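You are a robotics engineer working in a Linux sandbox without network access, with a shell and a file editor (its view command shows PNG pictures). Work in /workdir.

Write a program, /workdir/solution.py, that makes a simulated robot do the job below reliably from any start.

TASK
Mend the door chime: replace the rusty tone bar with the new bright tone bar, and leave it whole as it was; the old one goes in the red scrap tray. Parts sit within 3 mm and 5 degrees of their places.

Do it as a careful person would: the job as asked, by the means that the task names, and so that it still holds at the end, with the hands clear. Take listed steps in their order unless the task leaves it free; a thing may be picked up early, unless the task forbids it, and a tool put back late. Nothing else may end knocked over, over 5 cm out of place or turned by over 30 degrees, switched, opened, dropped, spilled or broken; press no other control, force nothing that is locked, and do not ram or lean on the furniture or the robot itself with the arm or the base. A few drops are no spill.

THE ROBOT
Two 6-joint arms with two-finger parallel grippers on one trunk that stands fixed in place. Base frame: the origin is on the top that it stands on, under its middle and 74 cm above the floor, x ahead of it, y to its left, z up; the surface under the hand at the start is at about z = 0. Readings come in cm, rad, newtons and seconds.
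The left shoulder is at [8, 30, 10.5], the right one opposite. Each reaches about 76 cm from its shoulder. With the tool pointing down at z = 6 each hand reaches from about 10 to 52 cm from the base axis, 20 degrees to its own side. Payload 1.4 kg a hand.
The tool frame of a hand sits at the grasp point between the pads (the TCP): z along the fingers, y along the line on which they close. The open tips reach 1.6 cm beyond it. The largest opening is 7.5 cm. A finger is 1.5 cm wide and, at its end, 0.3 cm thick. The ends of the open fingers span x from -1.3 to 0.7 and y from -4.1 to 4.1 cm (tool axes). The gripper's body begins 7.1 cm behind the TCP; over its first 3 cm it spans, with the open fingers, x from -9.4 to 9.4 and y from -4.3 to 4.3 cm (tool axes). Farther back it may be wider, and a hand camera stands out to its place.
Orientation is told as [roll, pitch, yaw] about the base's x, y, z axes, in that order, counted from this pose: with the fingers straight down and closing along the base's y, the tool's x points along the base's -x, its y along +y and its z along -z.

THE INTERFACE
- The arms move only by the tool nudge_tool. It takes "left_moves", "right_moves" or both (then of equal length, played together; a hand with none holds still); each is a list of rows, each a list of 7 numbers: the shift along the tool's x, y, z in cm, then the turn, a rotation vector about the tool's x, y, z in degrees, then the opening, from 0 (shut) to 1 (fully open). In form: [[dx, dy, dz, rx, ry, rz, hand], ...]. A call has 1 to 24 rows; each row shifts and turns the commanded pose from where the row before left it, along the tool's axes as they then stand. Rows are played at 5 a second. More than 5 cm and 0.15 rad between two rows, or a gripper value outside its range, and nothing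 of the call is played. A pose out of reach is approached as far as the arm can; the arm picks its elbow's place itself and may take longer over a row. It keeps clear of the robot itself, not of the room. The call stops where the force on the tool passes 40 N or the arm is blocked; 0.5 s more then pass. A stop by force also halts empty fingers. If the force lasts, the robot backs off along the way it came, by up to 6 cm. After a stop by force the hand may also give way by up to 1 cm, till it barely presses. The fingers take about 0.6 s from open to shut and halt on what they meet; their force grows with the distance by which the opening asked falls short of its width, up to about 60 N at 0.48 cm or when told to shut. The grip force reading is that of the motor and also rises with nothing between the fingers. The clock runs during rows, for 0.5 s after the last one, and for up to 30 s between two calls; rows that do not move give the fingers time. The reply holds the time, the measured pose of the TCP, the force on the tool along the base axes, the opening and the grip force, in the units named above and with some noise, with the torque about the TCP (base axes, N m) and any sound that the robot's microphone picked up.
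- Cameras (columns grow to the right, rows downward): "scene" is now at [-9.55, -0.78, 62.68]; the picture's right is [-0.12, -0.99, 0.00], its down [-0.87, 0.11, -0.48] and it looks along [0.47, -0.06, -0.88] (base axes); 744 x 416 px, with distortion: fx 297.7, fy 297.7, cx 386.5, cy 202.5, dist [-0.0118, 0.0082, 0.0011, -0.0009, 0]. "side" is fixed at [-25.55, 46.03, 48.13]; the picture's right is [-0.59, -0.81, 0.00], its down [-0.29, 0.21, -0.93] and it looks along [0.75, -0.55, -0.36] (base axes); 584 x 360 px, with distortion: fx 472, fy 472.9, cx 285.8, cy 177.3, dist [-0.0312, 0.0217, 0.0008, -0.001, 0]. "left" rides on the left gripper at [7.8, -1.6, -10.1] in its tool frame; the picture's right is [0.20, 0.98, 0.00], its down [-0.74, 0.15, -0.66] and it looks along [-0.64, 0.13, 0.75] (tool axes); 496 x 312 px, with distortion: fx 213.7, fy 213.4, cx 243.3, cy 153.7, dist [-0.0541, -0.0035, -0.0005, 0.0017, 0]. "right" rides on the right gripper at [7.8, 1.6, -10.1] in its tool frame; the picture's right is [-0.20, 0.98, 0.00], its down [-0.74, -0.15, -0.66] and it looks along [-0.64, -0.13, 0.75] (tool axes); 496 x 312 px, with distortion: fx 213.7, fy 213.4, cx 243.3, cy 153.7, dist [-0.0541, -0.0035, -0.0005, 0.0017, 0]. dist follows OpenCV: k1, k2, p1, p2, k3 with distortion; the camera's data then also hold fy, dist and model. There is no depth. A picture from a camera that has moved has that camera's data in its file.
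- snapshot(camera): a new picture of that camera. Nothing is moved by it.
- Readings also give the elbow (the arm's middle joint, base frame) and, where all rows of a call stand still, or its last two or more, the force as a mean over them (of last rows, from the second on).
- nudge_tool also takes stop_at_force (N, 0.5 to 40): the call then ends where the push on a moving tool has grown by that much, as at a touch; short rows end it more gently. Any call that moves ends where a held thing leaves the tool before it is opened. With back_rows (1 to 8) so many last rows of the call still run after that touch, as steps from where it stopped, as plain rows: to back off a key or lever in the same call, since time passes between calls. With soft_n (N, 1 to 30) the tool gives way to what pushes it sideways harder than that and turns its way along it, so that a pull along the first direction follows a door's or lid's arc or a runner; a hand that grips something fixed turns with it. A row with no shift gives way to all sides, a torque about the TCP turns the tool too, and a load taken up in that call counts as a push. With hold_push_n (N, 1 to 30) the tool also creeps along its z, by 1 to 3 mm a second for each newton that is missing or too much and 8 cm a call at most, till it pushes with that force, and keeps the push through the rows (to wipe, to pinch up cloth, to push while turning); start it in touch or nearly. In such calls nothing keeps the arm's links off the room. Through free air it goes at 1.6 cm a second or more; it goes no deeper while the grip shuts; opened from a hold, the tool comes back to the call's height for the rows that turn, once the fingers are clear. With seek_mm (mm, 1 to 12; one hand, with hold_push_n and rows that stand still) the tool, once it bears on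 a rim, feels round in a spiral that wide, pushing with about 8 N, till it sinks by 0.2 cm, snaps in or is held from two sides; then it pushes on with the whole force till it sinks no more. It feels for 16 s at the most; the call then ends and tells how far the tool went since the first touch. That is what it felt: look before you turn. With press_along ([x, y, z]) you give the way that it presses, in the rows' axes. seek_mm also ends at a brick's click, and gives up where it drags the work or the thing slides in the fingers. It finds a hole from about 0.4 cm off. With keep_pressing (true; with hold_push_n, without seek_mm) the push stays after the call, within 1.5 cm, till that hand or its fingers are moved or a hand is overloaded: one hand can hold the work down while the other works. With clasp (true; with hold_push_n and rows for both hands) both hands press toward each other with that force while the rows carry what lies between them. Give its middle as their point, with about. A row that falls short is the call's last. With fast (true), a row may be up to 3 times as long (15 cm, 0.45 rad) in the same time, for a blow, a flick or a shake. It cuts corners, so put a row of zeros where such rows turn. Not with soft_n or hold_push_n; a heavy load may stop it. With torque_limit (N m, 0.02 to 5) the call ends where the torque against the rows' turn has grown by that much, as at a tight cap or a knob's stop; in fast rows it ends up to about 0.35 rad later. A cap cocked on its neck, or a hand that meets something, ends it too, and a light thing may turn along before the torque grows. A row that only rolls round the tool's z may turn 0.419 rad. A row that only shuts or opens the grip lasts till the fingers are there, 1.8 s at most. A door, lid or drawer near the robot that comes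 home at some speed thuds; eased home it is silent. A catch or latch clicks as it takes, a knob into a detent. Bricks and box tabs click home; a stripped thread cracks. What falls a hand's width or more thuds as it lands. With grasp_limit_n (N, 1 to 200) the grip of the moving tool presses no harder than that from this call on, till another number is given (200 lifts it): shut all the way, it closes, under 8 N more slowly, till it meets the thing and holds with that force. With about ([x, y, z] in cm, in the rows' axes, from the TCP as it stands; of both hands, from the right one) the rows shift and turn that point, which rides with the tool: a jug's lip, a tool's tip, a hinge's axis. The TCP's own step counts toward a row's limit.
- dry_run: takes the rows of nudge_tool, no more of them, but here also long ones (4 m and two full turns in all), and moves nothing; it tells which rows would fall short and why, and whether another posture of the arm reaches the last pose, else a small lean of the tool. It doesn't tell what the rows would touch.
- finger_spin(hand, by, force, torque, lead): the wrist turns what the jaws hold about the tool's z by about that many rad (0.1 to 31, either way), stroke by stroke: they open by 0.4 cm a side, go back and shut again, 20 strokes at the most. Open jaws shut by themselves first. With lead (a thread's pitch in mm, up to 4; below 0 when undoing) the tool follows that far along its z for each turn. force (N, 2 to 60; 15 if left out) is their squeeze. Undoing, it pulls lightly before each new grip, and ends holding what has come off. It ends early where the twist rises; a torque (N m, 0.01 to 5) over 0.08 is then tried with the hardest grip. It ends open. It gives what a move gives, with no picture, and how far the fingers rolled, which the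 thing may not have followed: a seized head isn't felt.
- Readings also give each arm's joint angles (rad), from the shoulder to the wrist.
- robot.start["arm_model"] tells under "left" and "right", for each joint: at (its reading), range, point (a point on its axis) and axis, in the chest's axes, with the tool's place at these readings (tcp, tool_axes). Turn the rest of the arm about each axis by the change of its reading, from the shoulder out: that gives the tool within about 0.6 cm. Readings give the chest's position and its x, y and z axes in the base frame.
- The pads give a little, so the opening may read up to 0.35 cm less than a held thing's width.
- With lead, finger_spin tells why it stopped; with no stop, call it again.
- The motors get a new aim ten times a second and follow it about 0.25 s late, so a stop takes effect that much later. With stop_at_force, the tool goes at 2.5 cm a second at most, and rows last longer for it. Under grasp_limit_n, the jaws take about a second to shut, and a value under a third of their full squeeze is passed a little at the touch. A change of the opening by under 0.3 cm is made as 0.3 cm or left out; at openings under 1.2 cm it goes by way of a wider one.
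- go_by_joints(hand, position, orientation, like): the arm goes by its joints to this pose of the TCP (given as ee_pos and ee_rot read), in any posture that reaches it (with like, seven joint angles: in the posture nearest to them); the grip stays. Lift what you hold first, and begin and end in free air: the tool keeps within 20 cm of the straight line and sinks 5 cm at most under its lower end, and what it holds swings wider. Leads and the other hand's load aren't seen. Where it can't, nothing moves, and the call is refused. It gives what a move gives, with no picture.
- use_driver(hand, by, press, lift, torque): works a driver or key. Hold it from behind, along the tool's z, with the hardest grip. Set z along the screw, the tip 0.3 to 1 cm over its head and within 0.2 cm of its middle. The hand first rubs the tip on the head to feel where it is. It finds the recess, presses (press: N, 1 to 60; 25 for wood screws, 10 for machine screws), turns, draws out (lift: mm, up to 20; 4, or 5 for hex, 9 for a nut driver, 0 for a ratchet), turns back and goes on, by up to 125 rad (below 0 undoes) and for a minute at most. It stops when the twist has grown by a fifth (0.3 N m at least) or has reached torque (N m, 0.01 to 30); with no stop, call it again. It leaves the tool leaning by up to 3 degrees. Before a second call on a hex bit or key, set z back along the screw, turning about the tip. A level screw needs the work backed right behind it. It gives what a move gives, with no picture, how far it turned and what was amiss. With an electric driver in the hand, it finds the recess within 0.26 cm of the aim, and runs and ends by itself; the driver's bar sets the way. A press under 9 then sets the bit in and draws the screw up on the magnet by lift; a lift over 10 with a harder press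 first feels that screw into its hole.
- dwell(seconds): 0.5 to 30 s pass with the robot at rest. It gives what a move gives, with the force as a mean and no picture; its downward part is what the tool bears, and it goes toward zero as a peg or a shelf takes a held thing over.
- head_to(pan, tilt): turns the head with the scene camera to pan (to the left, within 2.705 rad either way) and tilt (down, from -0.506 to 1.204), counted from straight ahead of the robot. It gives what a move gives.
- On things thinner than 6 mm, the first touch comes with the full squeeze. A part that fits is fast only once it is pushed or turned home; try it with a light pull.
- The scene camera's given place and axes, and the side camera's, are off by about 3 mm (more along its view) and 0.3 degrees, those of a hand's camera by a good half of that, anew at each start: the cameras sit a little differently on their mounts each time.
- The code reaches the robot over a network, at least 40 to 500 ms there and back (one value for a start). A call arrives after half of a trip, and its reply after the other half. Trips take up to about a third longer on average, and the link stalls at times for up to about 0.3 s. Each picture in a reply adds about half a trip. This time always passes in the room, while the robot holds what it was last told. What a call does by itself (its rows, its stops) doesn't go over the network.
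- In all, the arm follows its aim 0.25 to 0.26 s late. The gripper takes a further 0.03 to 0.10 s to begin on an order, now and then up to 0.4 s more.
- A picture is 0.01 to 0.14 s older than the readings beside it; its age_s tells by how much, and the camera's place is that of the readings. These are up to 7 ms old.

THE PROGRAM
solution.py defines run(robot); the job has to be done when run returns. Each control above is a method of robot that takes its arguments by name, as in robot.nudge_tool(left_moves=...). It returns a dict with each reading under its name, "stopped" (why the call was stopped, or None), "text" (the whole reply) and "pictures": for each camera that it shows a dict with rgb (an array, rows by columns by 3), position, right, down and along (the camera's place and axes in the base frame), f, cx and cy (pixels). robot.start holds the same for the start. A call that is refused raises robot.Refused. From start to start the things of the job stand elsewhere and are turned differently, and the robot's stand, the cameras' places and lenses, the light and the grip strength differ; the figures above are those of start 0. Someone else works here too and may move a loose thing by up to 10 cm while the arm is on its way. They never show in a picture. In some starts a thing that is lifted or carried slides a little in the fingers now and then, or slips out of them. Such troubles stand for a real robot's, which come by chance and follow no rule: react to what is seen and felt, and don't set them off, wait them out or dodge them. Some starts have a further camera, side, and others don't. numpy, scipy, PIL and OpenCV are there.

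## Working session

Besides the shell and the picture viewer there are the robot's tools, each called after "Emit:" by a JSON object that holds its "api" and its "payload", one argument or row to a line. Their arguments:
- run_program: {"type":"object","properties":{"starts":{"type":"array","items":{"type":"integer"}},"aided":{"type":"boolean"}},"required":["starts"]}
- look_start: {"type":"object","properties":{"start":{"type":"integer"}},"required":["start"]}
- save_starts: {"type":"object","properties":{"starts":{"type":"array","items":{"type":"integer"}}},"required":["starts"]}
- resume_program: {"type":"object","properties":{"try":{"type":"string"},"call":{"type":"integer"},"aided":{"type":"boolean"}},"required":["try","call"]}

Start 0 reads:
t: 0.0
left_ee_pos: [39.48, 29.64, 12.04]
left_ee_rot: [-0.005, 0.021, 0.0]
left_contact_force: [-0.1, 0.4, 0.1]
left_torque: [-0.04, 0.0, -0.01]
left_width: 7.49
left_finger_force: 0.0
left_joint angles: [0.007, 0.438, 0.0, 1.311, 1.414, 1.566, 0.007]
left_elbow: [19.2, 29.91, 34.41]
right_ee_pos: [39.72, -29.66, 12.2]
right_ee_rot: [0.005, 0.023, 0.002]
right_contact_force: [-0.8, -0.8, -0.1]
right_torque: [0.03, 0.01, 0.02]
right_width: 7.49
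right_finger_force: 0.0
right_joint angles: [0.007, 0.45, 0.0, 1.286, 1.426, 1.566, 0.005]
right_elbow: [19.49, -29.9, 34.3]
chest position: [-0.01, -0.01, 10.49]
chest axes: [[1.0, 0.0, 0.0], [0.0, 1.0, 0.0], [0.0, 0.0, 1.0]]
head pan, tilt: [-0.12, 1.073]
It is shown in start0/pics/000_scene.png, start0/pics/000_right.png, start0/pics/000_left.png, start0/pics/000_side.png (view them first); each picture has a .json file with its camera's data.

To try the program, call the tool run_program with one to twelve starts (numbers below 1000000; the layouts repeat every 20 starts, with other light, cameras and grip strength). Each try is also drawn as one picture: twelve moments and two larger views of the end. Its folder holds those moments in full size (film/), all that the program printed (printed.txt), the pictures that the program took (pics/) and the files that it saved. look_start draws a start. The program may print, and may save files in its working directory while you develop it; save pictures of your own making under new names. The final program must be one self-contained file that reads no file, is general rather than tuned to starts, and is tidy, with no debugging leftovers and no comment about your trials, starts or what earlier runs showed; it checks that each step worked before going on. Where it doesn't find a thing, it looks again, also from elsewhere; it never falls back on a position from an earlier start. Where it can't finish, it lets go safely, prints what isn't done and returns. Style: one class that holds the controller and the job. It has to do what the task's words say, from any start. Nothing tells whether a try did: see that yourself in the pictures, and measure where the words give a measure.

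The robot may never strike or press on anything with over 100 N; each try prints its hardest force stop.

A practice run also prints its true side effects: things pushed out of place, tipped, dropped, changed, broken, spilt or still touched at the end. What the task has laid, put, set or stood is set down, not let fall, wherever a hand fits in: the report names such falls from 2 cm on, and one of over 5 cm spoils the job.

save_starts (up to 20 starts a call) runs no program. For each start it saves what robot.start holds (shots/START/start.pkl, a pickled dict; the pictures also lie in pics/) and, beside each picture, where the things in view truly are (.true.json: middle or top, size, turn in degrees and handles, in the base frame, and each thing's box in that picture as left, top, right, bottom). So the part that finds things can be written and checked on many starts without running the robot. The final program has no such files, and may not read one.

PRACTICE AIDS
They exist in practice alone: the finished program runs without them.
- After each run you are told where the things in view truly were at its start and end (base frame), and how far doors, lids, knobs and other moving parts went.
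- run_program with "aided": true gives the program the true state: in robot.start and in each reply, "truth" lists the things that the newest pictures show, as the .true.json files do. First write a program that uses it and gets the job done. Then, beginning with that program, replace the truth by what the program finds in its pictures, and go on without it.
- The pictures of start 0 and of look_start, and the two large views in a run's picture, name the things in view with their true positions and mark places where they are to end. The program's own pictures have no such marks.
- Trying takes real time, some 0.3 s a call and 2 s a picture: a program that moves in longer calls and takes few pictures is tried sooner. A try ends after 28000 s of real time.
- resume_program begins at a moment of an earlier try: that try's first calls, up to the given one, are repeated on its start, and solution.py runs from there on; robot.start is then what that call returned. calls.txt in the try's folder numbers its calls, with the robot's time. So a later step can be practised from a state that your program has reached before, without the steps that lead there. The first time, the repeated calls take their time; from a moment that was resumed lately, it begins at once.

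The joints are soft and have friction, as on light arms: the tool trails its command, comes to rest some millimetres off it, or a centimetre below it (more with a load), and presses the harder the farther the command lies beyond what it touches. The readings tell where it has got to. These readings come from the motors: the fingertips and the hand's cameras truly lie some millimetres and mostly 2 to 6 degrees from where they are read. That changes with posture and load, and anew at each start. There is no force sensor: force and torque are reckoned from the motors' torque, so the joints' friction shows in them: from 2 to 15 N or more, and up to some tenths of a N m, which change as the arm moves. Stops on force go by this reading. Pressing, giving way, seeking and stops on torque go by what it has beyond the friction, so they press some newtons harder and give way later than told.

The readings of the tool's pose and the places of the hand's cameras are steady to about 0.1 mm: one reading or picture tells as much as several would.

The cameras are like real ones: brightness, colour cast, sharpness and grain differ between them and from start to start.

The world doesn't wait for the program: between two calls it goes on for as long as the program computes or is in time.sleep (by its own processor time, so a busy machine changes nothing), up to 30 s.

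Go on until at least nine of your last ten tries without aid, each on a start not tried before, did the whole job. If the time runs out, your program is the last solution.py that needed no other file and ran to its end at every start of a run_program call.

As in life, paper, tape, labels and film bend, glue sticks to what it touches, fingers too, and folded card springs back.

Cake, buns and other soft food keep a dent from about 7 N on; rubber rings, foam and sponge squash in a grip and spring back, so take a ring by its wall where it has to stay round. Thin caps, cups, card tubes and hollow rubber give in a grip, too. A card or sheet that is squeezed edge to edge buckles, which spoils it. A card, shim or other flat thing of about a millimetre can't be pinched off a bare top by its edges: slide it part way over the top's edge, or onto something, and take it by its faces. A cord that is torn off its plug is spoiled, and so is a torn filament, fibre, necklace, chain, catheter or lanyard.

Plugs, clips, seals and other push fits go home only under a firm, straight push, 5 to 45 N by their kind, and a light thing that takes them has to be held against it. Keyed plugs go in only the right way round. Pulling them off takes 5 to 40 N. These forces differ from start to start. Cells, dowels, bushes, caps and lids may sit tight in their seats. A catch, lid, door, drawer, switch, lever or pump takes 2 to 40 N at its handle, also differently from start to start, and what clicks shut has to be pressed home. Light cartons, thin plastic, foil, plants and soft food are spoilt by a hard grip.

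```bash
cd /workdir; ls -laR . | head -60; cat start0/pics/*.json
```

```text
.:
total 16
drwxr-xr-x  4 agent agent 4096 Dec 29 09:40 .
drwxr-xr-x 22 root  root  4096 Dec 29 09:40 ..
drwxr-xr-x  2 agent agent 4096 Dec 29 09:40 pics
drwxr-xr-x  3 agent agent 4096 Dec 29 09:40 start0

./pics:
total 8
drwxr-xr-x 2 agent agent 4096 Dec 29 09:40 .
drwxr-xr-x 4 agent agent 4096 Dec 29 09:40 ..

./start0:
total 12
drwxr-xr-x 3 agent agent 4096 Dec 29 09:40 .
drwxr-xr-x 4 agent agent 4096 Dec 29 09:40 ..
drwxr-xr-x 2 agent agent 4096 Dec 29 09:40 pics

./start0/pics:
total 1256
drwxr-xr-x 2 agent agent   4096 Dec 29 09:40 .
drwxr-xr-x 3 agent agent   4096 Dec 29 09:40 ..
-rw-r--r-- 1 agent agent    275 Jan  1  1970 000_left.json
-rw-r--r-- 1 agent agent 234280 Jan  1  1970 000_left.png
-rw-r--r-- 1 agent agent    277 Jan  1  1970 000_right.json
-rw-r--r-- 1 agent agent 243904 Jan  1  1970 000_right.png
-rw-r--r-- 1 agent agent    273 Jan  1  1970 000_scene.json
-rw-r--r-- 1 agent agent 462903 Jan  1  1970 000_scene.png
-rw-r--r-- 1 agent agent    274 Jan  1  1970 000_side.json
-rw-r--r-- 1 agent agent 307879 Jan  1  1970 000_side.png
{"position": [32.0, 28.12, 22.32], "right": [-0.2043, 0.9789, -0.0025], "down": [0.7508, 0.1584, 0.6412], "along": [0.6281, 0.1291, -0.7674], "f": 213.7, "cx": 243.3, "cy": 153.7, "fy": 213.4, "dist": [-0.0541, -0.0035, -0.0005, 0.0017, 0], "model": "radial", "age_s": 0.047}{"position": [32.18, -28.08, 22.39], "right": [0.2005, 0.9797, -0.0012], "down": [0.7522, -0.1532, 0.641], "along": [0.6278, -0.1294, -0.7675], "f": 213.7, "cx": 243.3, "cy": 153.7, "fy": 213.4, "dist": [-0.0541, -0.0035, -0.0005, 0.0017, 0], "model": "radial", "age_s": 0.034}{"position": [-9.55, -0.78, 62.68], "right": [-0.12, -0.9928, 0.0], "down": [-0.8727, 0.1055, -0.4767],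 "along": [0.4733, -0.0572, -0.8791], "f": 297.7, "cx": 386.5, "cy": 202.5, "fy": 297.7, "dist": [-0.0118, 0.0082, 0.0011, -0.0009, 0], "model": "radial", "age_s": 0.025}{"position": [-25.55, 46.03, 48.13], "right": [-0.5928, -0.8054, 0.0], "down": [-0.2901, 0.2135, -0.9329], "along": [0.7513, -0.553, -0.3602], "f": 472.0, "cx": 285.8, "cy": 177.3, "fy": 472.9, "dist": [-0.0312, 0.0217, 0.0008, -0.001, 0], "model": "radial", "age_s": 0.114}
```

View /workdir/start0/pics/000_scene.png

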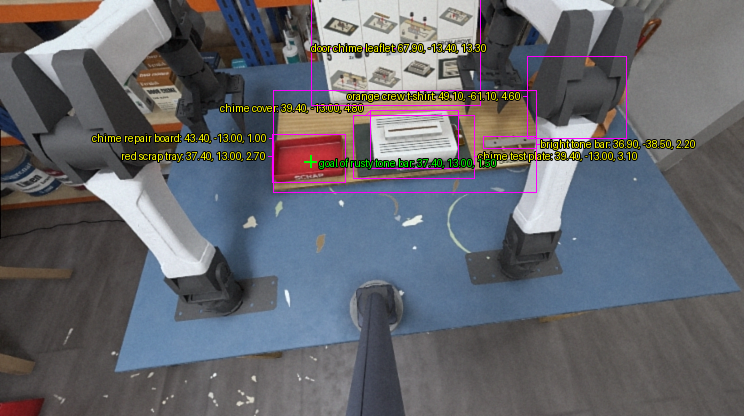

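View /workdir/start0/pics/000_right.png

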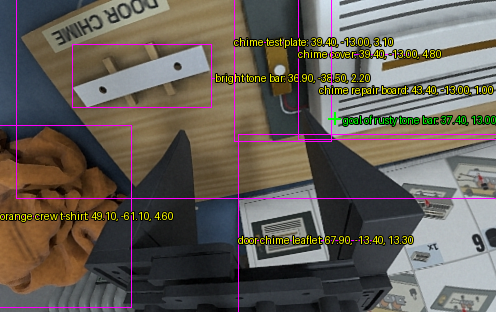

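View /workdir/start0/pics/000_left.png

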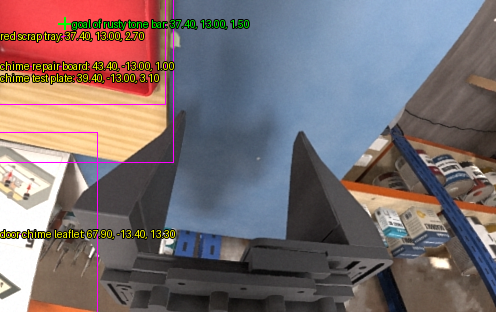

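View /workdir/start0/pics/000_side.png

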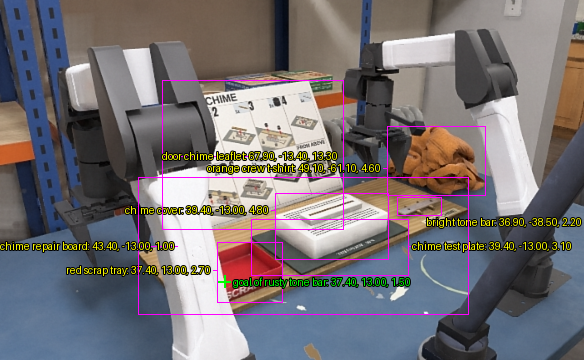

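Emit:
{"api": "save_starts", "payload": {
  "starts": [0,1,2,3,4,5,6,7,8,9,10,11,12,13,14,15,16,17,18,19]
}}

```text
shots/0: start.pkl, pics/000_scene.true.json, pics/000_right.true.json, pics/000_left.true.json, pics/000_side.true.json
shots/1: start.pkl, pics/000_scene.true.json, pics/000_right.true.json, pics/000_left.true.json, pics/000_side.true.json
shots/2: start.pkl, pics/000_scene.true.json, pics/000_right.true.json, pics/000_left.true.json, pics/000_side.true.json
shots/3: start.pkl, pics/000_scene.true.json, pics/000_right.true.json, pics/000_left.true.json, pics/000_side.true.json
shots/4: start.pkl, pics/000_scene.true.json, pics/000_right.true.json, pics/000_left.true.json, pics/000_side.true.json
shots/5: start.pkl, pics/000_scene.true.json, pics/000_right.true.json, pics/000_left.true.json, pics/000_side.true.json
shots/6: start.pkl, pics/000_scene.true.json, pics/000_right.true.json, pics/000_left.true.json, pics/000_side.true.json
shots/7: start.pkl, pics/000_scene.true.json, pics/000_right.true.json, pics/000_left.true.json, pics/000_side.true.json
shots/8: start.pkl, pics/000_scene.true.json, pics/000_right.true.json, pics/000_left.true.json, pics/000_side.true.json
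shots/9: start.pkl, pics/000_scene.true.json, pics/000_right.true.json, pics/000_left.true.json, pics/000_side.true.json
shots/10: start.pkl, pics/000_scene.true.json, pics/000_right.true.json, pics/000_left.true.json, pics/000_side.true.json
shots/11: start.pkl, pics/000_scene.true.json, pics/000_right.true.json, pics/000_left.true.json, pics/000_side.true.json
shots/12: start.pkl, pics/000_scene.true.json, pics/000_right.true.json, pics/000_left.true.json, pics/000_side.true.json
shots/13: start.pkl, pics/000_scene.true.json, pics/000_right.true.json, pics/000_left.true.json, pics/000_side.true.json
shots/14: start.pkl, pics/000_scene.true.json, pics/000_right.true.json, pics/000_left.true.json, pics/000_side.true.json
shots/15: start.pkl, pics/000_scene.true.json, pics/000_right.true.json, pics/000_left.true.json, pics/000_side.true.json
shots/16: start.pkl, pics/000_scene.true.json, pics/000_right.true.json, pics/000_left.true.json, pics/000_side.true.json
shots/17: start.pkl, pics/000_scene.true.json, pics/000_right.true.json, pics/000_left.true.json, pics/000_side.true.json
shots/18: start.pkl, pics/000_scene.true.json, pics/000_right.true.json, pics/000_left.true.json, pics/000_side.true.json
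shots/19: start.pkl, pics/000_scene.true.json, pics/000_right.true.json, pics/000_left.true.json, pics/000_side.true.json
```

```bash
cd /workdir; ls shots/0 shots/0/pics; cat shots/0/pics/000_scene.true.json; echo; python3 -c "
import pickle
d=pickle.load(open('shots/0/start.pkl','rb'))
for k,v in d.items():
    if k=='pictures':
        for c,p in v.items():
            print(c,{kk:(vv if kk!='rgb' else vv.shape) for kk,vv in p.items()})
    else: print(k,repr(v))
"; nproc; free -g; python3 -c "import cv2,scipy,numpy;print(cv2.__version__,scipy.__version__,numpy.__version__)"; pip list 2>/dev/null
```

```text
shots/0:
pics
start.pkl

shots/0/pics:
000_left.json
000_left.png
000_left.true.json
000_right.json
000_right.png
000_right.true.json
000_scene.json
000_scene.png
000_scene.true.json
000_side.json
000_side.png
000_side.true.json
{"time_s": 0.0, "things": [{"name": "bright tone bar", "centre": [36.9, -38.5, 2.2], "size": [13.5, 2.2, 0.3], "yaw": -90.0, "tilt": 0, "foot_top_z": [2.0, 2.3], "box": [483, 136, 536, 148]}, {"name": "chime cover", "centre": [39.4, -13.0, 4.8], "size": [20.0, 13.0, 5.6], "yaw": -90.0, "tilt": 0, "foot_top_z": [2.0, 7.6], "box": [370, 110, 458, 168]}, {"name": "red scrap tray", "top": [37.4, 13.0, 1.5], "size": [16.2, 10.2], "yaw": -90.0}, {"name": "chime test plate", "centre": [39.4, -13.0, 3.1], "size": [29.0, 17.0, 3.8], "yaw": -90.0, "tilt": 0, "foot_top_z": [1.2, 5.0], "box": [353, 115, 474, 178]}, {"name": "red scrap tray", "centre": [37.4, 13.0, 2.7], "size": [17.0, 11.0, 3.0], "yaw": -90.0, "tilt": 0, "foot_top_z": [1.2, 4.2], "box": [272, 134, 345, 182]}, {"name": "chime repair board", "centre": [43.4, -13.0, 1.0], "size": [70.0, 26.5, 2.0], "yaw": -90.0, "tilt": 0, "foot_top_z": [0.0, 2.0], "box": [273, 90, 536, 192]}, {"name":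 "door chime leaflet", "centre": [67.9, -13.4, 13.3], "size": [42.0, 19.3, 26.5], "yaw": -88.0, "tilt": 0, "foot_top_z": [0.0, 26.5], "box": [311, -11, 480, 105]}, {"name": "orange crew t-shirt", "centre": [49.1, -61.1, 4.6], "corners": [[59.3, -51.6, 1.5], [39.6, -53.1, 0.5], [37.4, -65.7, 1.0], [57.8, -69.8, 6.8]], "top_z": 14.1, "own_corners": [[53.4, -51.3, 0.2], [51.5, -54.5, 0.2], [45.1, -51.5, 3.1], [46.5, -51.6, 0.4]], "lies_open": 0.12, "neck": [47.0, -67.0, 7.9], "box": [527, 56, 626, 138]}]}
stopped None
text 't: 0.0\nleft_ee_pos: [39.48, 29.64, 12.04]\nleft_ee_rot: [-0.005, 0.021, 0.0]\nleft_contact_force: [-0.1, 0.4, 0.1]\nleft_torque: [-0.04, 0.0, -0.01]\nleft_width: 7.49\nleft_finger_force: 0.0\nleft_joint angles: [0.007, 0.438, 0.0, 1.311, 1.414, 1.566, 0.007]\nleft_elbow: [19.2, 29.91, 34.41]\nright_ee_pos: [39.72, -29.66, 12.2]\nright_ee_rot: [0.005, 0.023, 0.002]\nright_contact_force: [-0.8, -0.8, -0.1]\nright_torque: [0.03, 0.01, 0.02]\nright_width: 7.49\nright_finger_force: 0.0\nright_joint angles: [0.007, 0.45, 0.0, 1.286, 1.426, 1.566, 0.005]\nright_elbow: [19.49, -29.9, 34.3]\nchest position: [-0.01, -0.01, 10.49]\nchest axes: [[1.0, 0.0, 0.0], [0.0, 1.0, 0.0], [0.0, 0.0, 1.0]]\nhead pan, tilt: [-0.12, 1.073]'
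t 0.0
left_ee_pos [39.48, 29.64, 12.04]
left_ee_rot [-0.005, 0.021, 0.0]
left_contact_force [-0.1, 0.4, 0.1]
left_torque [-0.04, 0.0, -0.01]
left_width 7.49
left_finger_force 0.0
left_joint angles [0.007, 0.438, 0.0, 1.311, 1.414, 1.566, 0.007]
left_elbow [19.2, 29.91, 34.41]
right_ee_pos [39.72, -29.66, 12.2]
right_ee_rot [0.005, 0.023, 0.002]
right_contact_force [-0.8, -0.8, -0.1]
right_torque [0.03, 0.01, 0.02]
right_width 7.49
right_finger_force 0.0
right_joint angles [0.007, 0.45, 0.0, 1.286, 1.426, 1.566, 0.005]
right_elbow [19.49, -29.9, 34.3]
chest position [-0.01, -0.01, 10.49]
chest axes [[1.0, 0.0, 0.0], [0.0, 1.0, 0.0], [0.0, 0.0, 1.0]]
head pan, tilt [-0.12, 1.073]
scene {'position': array([-9.55, -0.78, 62.68]), 'right': array([-0.12  , -0.9928,  0.    ]), 'down': array([-0.8727,  0.1055, -0.4767]), 'along': array([ 0.4733, -0.0572, -0.8791]), 'f': 297.7, 'cx': 386.5, 'cy': 202.5, 'fy': 297.7, 'dist': array([-0.0118,  0.0082,  0.0011, -0.0009,  0.    ]), 'model': 'radial', 'age_s': 0.025, 'rgb': (416, 744, 3)}
right {'position': array([ 32.18, -28.08,  22.39]), 'right': array([ 0.2005,  0.9797, -0.0012]), 'down': array([ 0.7522, -0.1532,  0.641 ]), 'along': array([ 0.6278, -0.1294, -0.7675]), 'f': 213.7, 'cx': 243.3, 'cy': 153.7, 'fy': 213.4, 'dist': array([-0.0541, -0.0035, -0.0005,  0.0017,  0.    ]), 'model': 'radial', 'age_s': 0.034, 'rgb': (312, 496, 3)}
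left {'position': array([32.  , 28.12, 22.32]), 'right': array([-0.2043,  0.9789, -0.0025]), 'down': array([0.7508, 0.1584, 0.6412]), 'along': array([ 0.6281,  0.1291, -0.7674]), 'f': 213.7, 'cx': 243.3, 'cy': 153.7, 'fy': 213.4, 'dist': array([-0.0541, -0.0035, -0.0005,  0.0017,  0.    ]), 'model': 'radial', 'age_s': 0.047, 'rgb': (312, 496, 3)}
side {'position': array([-25.55,  46.03,  48.13]), 'right': array([-0.5928, -0.8054,  0.    ]), 'down': array([-0.2901,  0.2135, -0.9329]), 'along': array([ 0.7513, -0.553 , -0.3602]), 'f': 472.0, 'cx': 285.8, 'cy': 177.3, 'fy': 472.9, 'dist': array([-0.0312,  0.0217,  0.0008, -0.001 ,  0.    ]), 'model': 'radial', 'age_s': 0.114, 'rgb': (360, 584, 3)}
arm_model {'left': {'at': [0.00698, 0.43808, 0.0, 1.31092, 1.41354, 1.56556, 0.0075], 'range': [[-2.58309, 3.01942], [-1.53589, 2.05949], [0.0, 0.0], [0.03491, 3.05433], [-1.53589, 1.53589], [0.03491, 3.10669], [-2.05949, 2.05949]], 'point': [[6.0, 30.0, -4.09], [8.0, 29.98, 0.0], [8.0, 29.98, 0.0], [19.2, 29.91, 23.91], [44.37, 29.73, 25.47], [48.17, 29.7, 17.99], [44.14, 29.71, 14.55]], 'axis': [[0.0, 0.0, -1.0], [0.007, 1.0, 0.0], [0.0, 0.0, 0.0], [0.007, 1.0, 0.0], [0.007, 1.0, 0.0], [0.9998, -0.007, -0.0209], [0.0209, 0.0051, 0.9998]], 'slides': [False, False, False, False, False, False, False], 'tcp': [39.47, 29.64, 1.54], 'tool_axes': [[-0.9998, -0.0006, 0.0209], [-0.0007, 1.0, -0.0051], [-0.0209, -0.0051, -0.9998]]}, 'right': {'at': [0.00663, 0.45099, 0.0, 1.28613, 1.42681, 1.56591, 0.00489], 'range': [[-2.58309, 3.01942], [-1.53589, 2.05949], [0.0, 0.0], [0.03491, 3.05433], [-1.53589, 1.53589], [0.03491, 3.10669], [-2.05949, 2.05949]], 'point': [[6.0, -30.0, -4.09], [8.0, -29.98, 0.0], [8.0, -29.98, 0.0], [19.5, -29.91, 23.76], [44.66, -29.74, 25.63], [48.44, -29.72, 18.14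], [44.41, -29.73, 14.7]], 'axis': [[0.0, 0.0, 1.0], [-0.0066, 1.0, 0.0], [0.0, 0.0, 0.0], [-0.0066, 1.0, 0.0], [-0.0066, 1.0, 0.0], [-0.9997, -0.0066, 0.0223], [-0.0224, 0.0047, -0.9997]], 'slides': [False, False, False, False, False, False, False], 'tcp': [39.72, -29.67, 1.7], 'tool_axes': [[-0.9998, -0.0017, 0.0224], [-0.0016, 1.0, 0.0048], [-0.0224, 0.0047, -0.9997]]}}
2
               total        used        free      shared  buff/cache   available
Mem:               3           0           3           0           0           3
Swap:              0           0           0
4.12.0 1.16.1 2.3.5
```

```bash
cd /workdir; python3 -c "
import json,glob
for s in range(20):
    t=json.load(open(f'shots/{s}/pics/000_scene.true.json'))
    print('--',s)
    for th in t['things']:
        if 'centre' in th: print('  ',th['name'],th['centre'],th.get('size'),th.get('yaw'))
"
python3 -c "
import cv2,numpy as np
ims=[cv2.imread(f'shots/{s}/pics/000_scene.png') for s in range(20)]
print([i.shape for i in ims])
for k in range(0,20,6):
    sub=[cv2.resize(i,(744,416)) for i in ims[k:k+6]]
    while len(sub)<6: sub.append(np.zeros_like(sub[0]))
    cv2.imwrite(f'/tmp/m{k}.png',np.vstack([np.hstack(sub[j:j+2]) for j in range(0,6,2)]))
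"
```

```text
-- 0
   bright tone bar [36.9, -38.5, 2.2] [13.5, 2.2, 0.3] -90.0
   chime cover [39.4, -13.0, 4.8] [20.0, 13.0, 5.6] -90.0
   chime test plate [39.4, -13.0, 3.1] [29.0, 17.0, 3.8] -90.0
   red scrap tray [37.4, 13.0, 2.7] [17.0, 11.0, 3.0] -90.0
   chime repair board [43.4, -13.0, 1.0] [70.0, 26.5, 2.0] -90.0
   door chime leaflet [67.9, -13.4, 13.3] [42.0, 19.3, 26.5] -88.0
   orange crew t-shirt [49.1, -61.1, 4.6] None None
-- 1
   bright tone bar [31.9, -38.5, 2.2] [13.5, 2.2, 0.3] -90.0
   chime cover [34.4, -13.0, 4.8] [20.0, 13.0, 5.6] -90.0
   chime test plate [34.4, -13.0, 3.1] [29.0, 17.0, 3.8] -90.0
   chime repair board [38.4, -13.0, 1.0] [70.0, 26.5, 2.0] -90.0
   red scrap tray [32.4, 13.0, 2.7] [17.0, 11.0, 3.0] -90.0
   door chime leaflet [62.9, -10.8, 13.3] [42.0, 19.3, 26.5] -92.0
   orange crew t-shirt [44.1, -61.1, 4.6] None None
-- 2
   bright tone bar [31.9, -43.5, 2.2] [13.5, 2.2, 0.3] -90.0
   chime cover [34.4, -18.0, 4.8] [20.0, 13.0, 5.6] -90.0
   chime test plate [34.4, -18.0, 3.1] [29.0, 17.0, 3.8] -90.0
   chime repair board [38.4, -18.0, 1.0] [70.0, 26.5, 2.0] -90.0
   red scrap tray [32.4, 8.0, 2.7] [17.0, 11.0, 3.0] -90.0
   door chime leaflet [62.3, -18.0, 13.3] [42.0, 19.3, 26.5] -90.0
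   orange crew t-shirt [44.1, -66.1, 4.6] None None
-- 3
   bright tone bar [36.9, -38.5, 2.2] [13.5, 2.2, 0.3] -90.0
   chime cover [39.4, -13.0, 4.8] [20.0, 13.0, 5.6] -90.0
   chime test plate [39.4, -13.0, 3.1] [29.0, 17.0, 3.8] -90.0
   red scrap tray [37.4, 13.0, 2.7] [17.0, 11.0, 3.0] -90.0
   chime repair board [43.4, -13.0, 1.0] [70.0, 26.5, 2.0] -90.0
   door chime leaflet [68.6, -12.3, 13.3] [42.0, 19.3, 26.5] -90.0
   orange crew t-shirt [49.1, -61.1, 4.6] None None
-- 4
   bright tone bar [31.9, -38.5, 2.2] [13.5, 2.2, 0.3] -90.0
   chime cover [34.4, -13.0, 4.8] [20.0, 13.0, 5.6] -90.0
   chime test plate [34.4, -13.0, 3.1] [29.0, 17.0, 3.8] -90.0
   chime repair board [38.4, -13.0, 1.0] [70.0, 26.5, 2.0] -90.0
   red scrap tray [32.4, 13.0, 2.7] [17.0, 11.0, 3.0] -90.0
   door chime leaflet [62.8, -10.6, 13.3] [42.0, 19.3, 26.5] -91.0
   orange crew t-shirt [44.1, -61.1, 4.6] None None
-- 5
   bright tone bar [31.9, -38.5, 2.2] [13.5, 2.2, 0.3] -90.0
   chime cover [34.4, -13.0, 4.8] [20.0, 13.0, 5.6] -90.0
   chime test plate [34.4, -13.0, 3.1] [29.0, 17.0, 3.8] -90.0
   chime repair board [38.4, -13.0, 1.0] [70.0, 26.5, 2.0] -90.0
   red scrap tray [32.4, 13.0, 2.7] [17.0, 11.0, 3.0] -90.0
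   door chime leaflet [63.4, -10.2, 13.3] [42.0, 19.3, 26.5] -89.0
   orange crew t-shirt [44.1, -61.1, 4.6] None None
   load center board [40.0, -13.0, -24.1] [94.0, 34.0, 2.0] -90.0
-- 6
   bright tone bar [31.9, -38.5, 2.2] [13.5, 2.2, 0.3] -90.0
   chime cover [34.4, -13.0, 4.8] [20.0, 13.0, 5.6] -90.0
   chime test plate [34.4, -13.0, 3.1] [29.0, 17.0, 3.8] -90.0
   chime repair board [38.4, -13.0, 1.0] [70.0, 26.5, 2.0] -90.0
   red scrap tray [32.4, 13.0, 2.7] [17.0, 11.0, 3.0] -90.0
   door chime leaflet [63.0, -12.0, 13.3] [42.0, 19.3, 26.5] -92.0
   orange crew t-shirt [44.1, -61.1, 4.6] None None
-- 7
   bright tone bar [31.9, -43.5, 2.2] [13.5, 2.2, 0.3] -90.0
   chime cover [34.4, -18.0, 4.8] [20.0, 13.0, 5.6] -90.0
   chime test plate [34.4, -18.0, 3.1] [29.0, 17.0, 3.8] -90.0
   chime repair board [38.4, -18.0, 1.0] [70.0, 26.5, 2.0] -90.0
   red scrap tray [32.4, 8.0, 2.7] [17.0, 11.0, 3.0] -90.0
   door chime leaflet [63.4, -18.8, 13.3] [42.0, 19.3, 26.5] -90.0
   orange crew t-shirt [44.1, -66.1, 4.6] None None
-- 8
   bright tone bar [36.9, -28.5, 2.2] [13.5, 2.2, 0.3] -90.0
   chime cover [39.4, -3.0, 4.8] [20.0, 13.0, 5.6] -90.0
   red scrap tray [37.4, 23.0, 2.7] [17.0, 11.0, 3.0] -90.0
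   orange crew t-shirt [49.1, -51.1, 4.6] None None
   chime test plate [39.4, -3.0, 3.1] [29.0, 17.0, 3.8] -90.0
   chime repair board [43.4, -3.0, 1.0] [70.0, 26.5, 2.0] -90.0
   door chime leaflet [67.7, -1.0, 13.3] [42.0, 19.3, 26.5] -89.0
-- 9
   bright tone bar [31.9, -38.5, 2.2] [13.5, 2.2, 0.3] -90.0
   chime cover [34.4, -13.0, 4.8] [20.0, 13.0, 5.6] -90.0
   chime test plate [34.4, -13.0, 3.1] [29.0, 17.0, 3.8] -90.0
   chime repair board [38.4, -13.0, 1.0] [70.0, 26.5, 2.0] -90.0
   red scrap tray [32.4, 13.0, 2.7] [17.0, 11.0, 3.0] -90.0
   door chime leaflet [63.0, -11.0, 13.3] [42.0, 19.3, 26.5] -89.0
   orange crew t-shirt [44.1, -61.1, 4.6] None None
-- 10
   bright tone bar [31.9, -38.5, 2.2] [13.5, 2.2, 0.3] -90.0
   chime cover [34.4, -13.0, 4.8] [20.0, 13.0, 5.6] -90.0
   chime test plate [34.4, -13.0, 3.1] [29.0, 17.0, 3.8] -90.0
   chime repair board [38.4, -13.0, 1.0] [70.0, 26.5, 2.0] -90.0
   red scrap tray [32.4, 13.0, 2.7] [17.0, 11.0, 3.0] -90.0
   door chime leaflet [63.1, -10.3, 13.3] [42.0, 19.3, 26.5] -89.0
   orange crew t-shirt [44.1, -61.1, 4.6] None None
-- 11
   bright tone bar [31.9, -43.5, 2.2] [13.5, 2.2, 0.3] -90.0
   chime cover [34.4, -18.0, 4.8] [20.0, 13.0, 5.6] -90.0
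   chime test plate [34.4, -18.0, 3.1] [29.0, 17.0, 3.8] -90.0
   chime repair board [38.4, -18.0, 1.0] [70.0, 26.5, 2.0] -90.0
   red scrap tray [32.4, 8.0, 2.7] [17.0, 11.0, 3.0] -90.0
   door chime leaflet [62.7, -16.0, 13.3] [42.0, 19.3, 26.5] -89.0
   orange crew t-shirt [44.1, -66.1, 4.6] None None
-- 12
   bright tone bar [36.9, -33.5, 2.2] [13.5, 2.2, 0.3] -90.0
   chime cover [39.4, -8.0, 4.8] [20.0, 13.0, 5.6] -90.0
   red scrap tray [37.4, 18.0, 2.7] [17.0, 11.0, 3.0] -90.0
   chime test plate [39.4, -8.0, 3.1] [29.0, 17.0, 3.8] -90.0
   chime repair board [43.4, -8.0, 1.0] [70.0, 26.5, 2.0] -90.0
   orange crew t-shirt [49.1, -56.1, 4.6] None None
   door chime leaflet [67.3, -8.0, 13.3] [42.0, 19.3, 26.5] -90.0
-- 13
   bright tone bar [31.9, -38.5, 2.2] [13.5, 2.2, 0.3] -90.0
   chime cover [34.4, -13.0, 4.8] [20.0, 13.0, 5.6] -90.0
   chime test plate [34.4, -13.0, 3.1] [29.0, 17.0, 3.8] -90.0
   chime repair board [38.4, -13.0, 1.0] [70.0, 26.5, 2.0] -90.0
   red scrap tray [32.4, 13.0, 2.7] [17.0, 11.0, 3.0] -90.0
   door chime leaflet [62.3, -13.0, 13.3] [42.0, 19.3, 26.5] -90.0
   orange crew t-shirt [44.1, -61.1, 4.6] None None
-- 14
   bright tone bar [36.9, -33.5, 2.2] [13.5, 2.2, 0.3] -90.0
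   chime cover [39.4, -8.0, 4.8] [20.0, 13.0, 5.6] -90.0
   red scrap tray [37.4, 18.0, 2.7] [17.0, 11.0, 3.0] -90.0
   chime test plate [39.4, -8.0, 3.1] [29.0, 17.0, 3.8] -90.0
   chime repair board [43.4, -8.0, 1.0] [70.0, 26.5, 2.0] -90.0
   orange crew t-shirt [49.1, -56.1, 4.6] None None
   door chime leaflet [67.3, -8.0, 13.3] [42.0, 19.3, 26.5] -90.0
-- 15
   bright tone bar [31.9, -38.5, 2.2] [13.5, 2.2, 0.3] -90.0
   chime cover [34.4, -13.0, 4.8] [20.0, 13.0, 5.6] -90.0
   chime test plate [34.4, -13.0, 3.1] [29.0, 17.0, 3.8] -90.0
   chime repair board [38.4, -13.0, 1.0] [70.0, 26.5, 2.0] -90.0
   red scrap tray [32.4, 13.0, 2.7] [17.0, 11.0, 3.0] -90.0
   door chime leaflet [62.3, -13.0, 13.3] [42.0, 19.3, 26.5] -90.0
   orange crew t-shirt [44.1, -61.1, 4.6] None None
-- 16
   bright tone bar [31.9, -38.5, 2.2] [13.5, 2.2, 0.3] -90.0
   chime cover [34.4, -13.0, 4.8] [20.0, 13.0, 5.6] -90.0
   chime test plate [34.4, -13.0, 3.1] [29.0, 17.0, 3.8] -90.0
   chime repair board [38.4, -13.0, 1.0] [70.0, 26.5, 2.0] -90.0
   red scrap tray [32.4, 13.0, 2.7] [17.0, 11.0, 3.0] -90.0
   door chime leaflet [62.3, -13.0, 13.3] [42.0, 19.3, 26.5] -90.0
   orange crew t-shirt [44.1, -61.1, 4.6] None None
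-- 17
   bright tone bar [31.9, -38.5, 2.2] [13.5, 2.2, 0.3] -90.0
   chime cover [34.4, -13.0, 4.8] [20.0, 13.0, 5.6] -90.0
   chime test plate [34.4, -13.0, 3.1] [29.0, 17.0, 3.8] -90.0
   chime repair board [38.4, -13.0, 1.0] [70.0, 26.5, 2.0] -90.0
   red scrap tray [32.4, 13.0, 2.7] [17.0, 11.0, 3.0] -90.0
   door chime leaflet [62.3, -13.0, 13.3] [42.0, 19.3, 26.5] -90.0
   orange crew t-shirt [44.1, -61.1, 4.6] None None
-- 18
   bright tone bar [31.9, -38.5, 2.2] [13.5, 2.2, 0.3] -90.0
   chime cover [34.4, -13.0, 4.8] [20.0, 13.0, 5.6] -90.0
   chime test plate [34.4, -13.0, 3.1] [29.0, 17.0, 3.8] -90.0
   chime repair board [38.4, -13.0, 1.0] [70.0, 26.5, 2.0] -90.0
   red scrap tray [32.4, 13.0, 2.7] [17.0, 11.0, 3.0] -90.0
   door chime leaflet [62.3, -13.0, 13.3] [42.0, 19.3, 26.5] -90.0
   orange crew t-shirt [44.1, -61.1, 4.6] None None
-- 19
   bright tone bar [31.9, -38.5, 2.2] [13.5, 2.2, 0.3] -90.0
   chime cover [34.4, -13.0, 4.8] [20.0, 13.0, 5.6] -90.0
   chime test plate [34.4, -13.0, 3.1] [29.0, 17.0, 3.8] -90.0
   chime repair board [38.4, -13.0, 1.0] [70.0, 26.5, 2.0] -90.0
   red scrap tray [32.4, 13.0, 2.7] [17.0, 11.0, 3.0] -90.0
   door chime leaflet [62.3, -13.0, 13.3] [42.0, 19.3, 26.5] -90.0
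   orange crew t-shirt [44.1, -61.1, 4.6] None None
[(416, 744, 3), (416, 744, 3), (416, 744, 3), (416, 744, 3), (416, 744, 3), (416, 744, 3), (416, 744, 3), (416, 744, 3), (416, 744, 3), (416, 744, 3), (416, 744, 3), (416, 744, 3), (416, 744, 3), (416, 744, 3), (416, 744, 3), (416, 744, 3), (416, 744, 3), (416, 744, 3), (416, 744, 3), (416, 744, 3)]
```

View /tmp/m0.png

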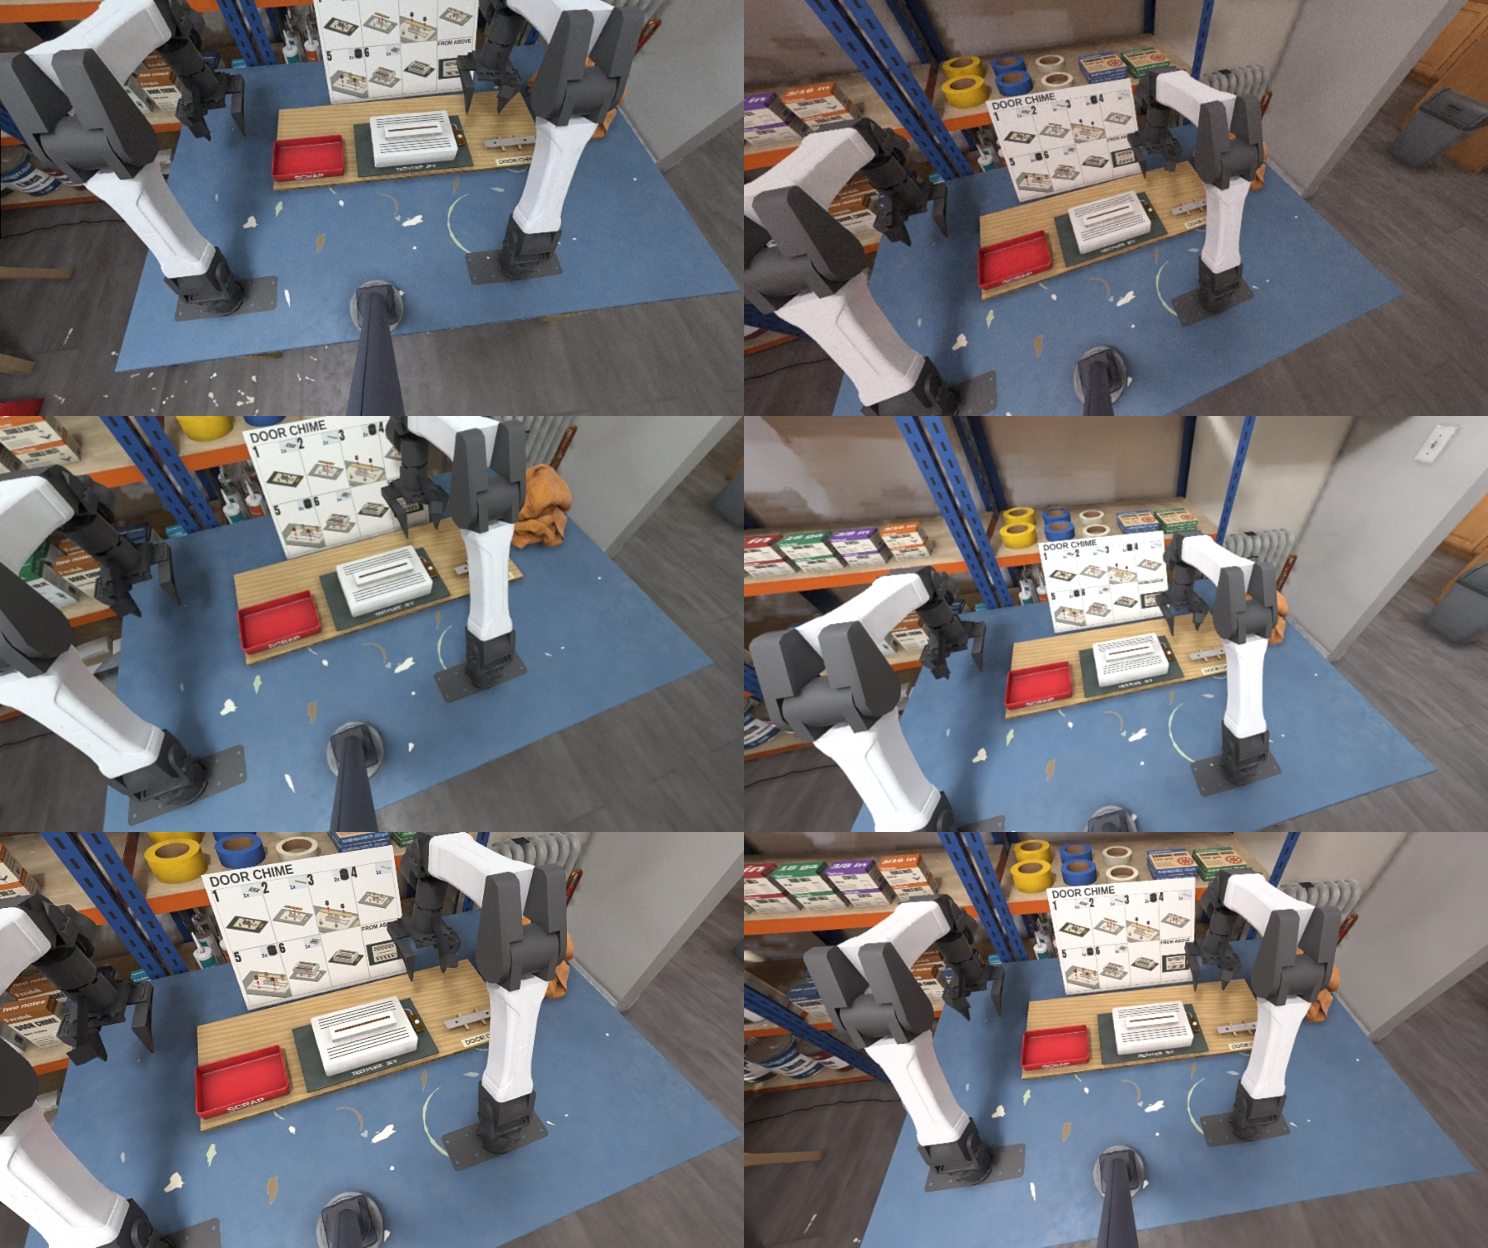

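```bash
cd /workdir; python3 -c "
import cv2,numpy as np
i=cv2.imread('shots/4/pics/000_scene.png')
cv2.imwrite('/tmp/a.png',cv2.resize(i[10:300,180:520],None,fx=4,fy=4,interpolation=cv2.INTER_CUBIC))
i=cv2.imread('shots/0/pics/000_side.png')
cv2.imwrite('/tmp/b.png',cv2.resize(i[70:320,170:470],None,fx=4,fy=4,interpolation=cv2.INTER_CUBIC))
i=cv2.imread('shots/0/pics/000_right.png')
cv2.imwrite('/tmp/c.png',cv2.resize(i,None,fx=3,fy=3,interpolation=cv2.INTER_CUBIC))
"
```

```text
(no output)
```

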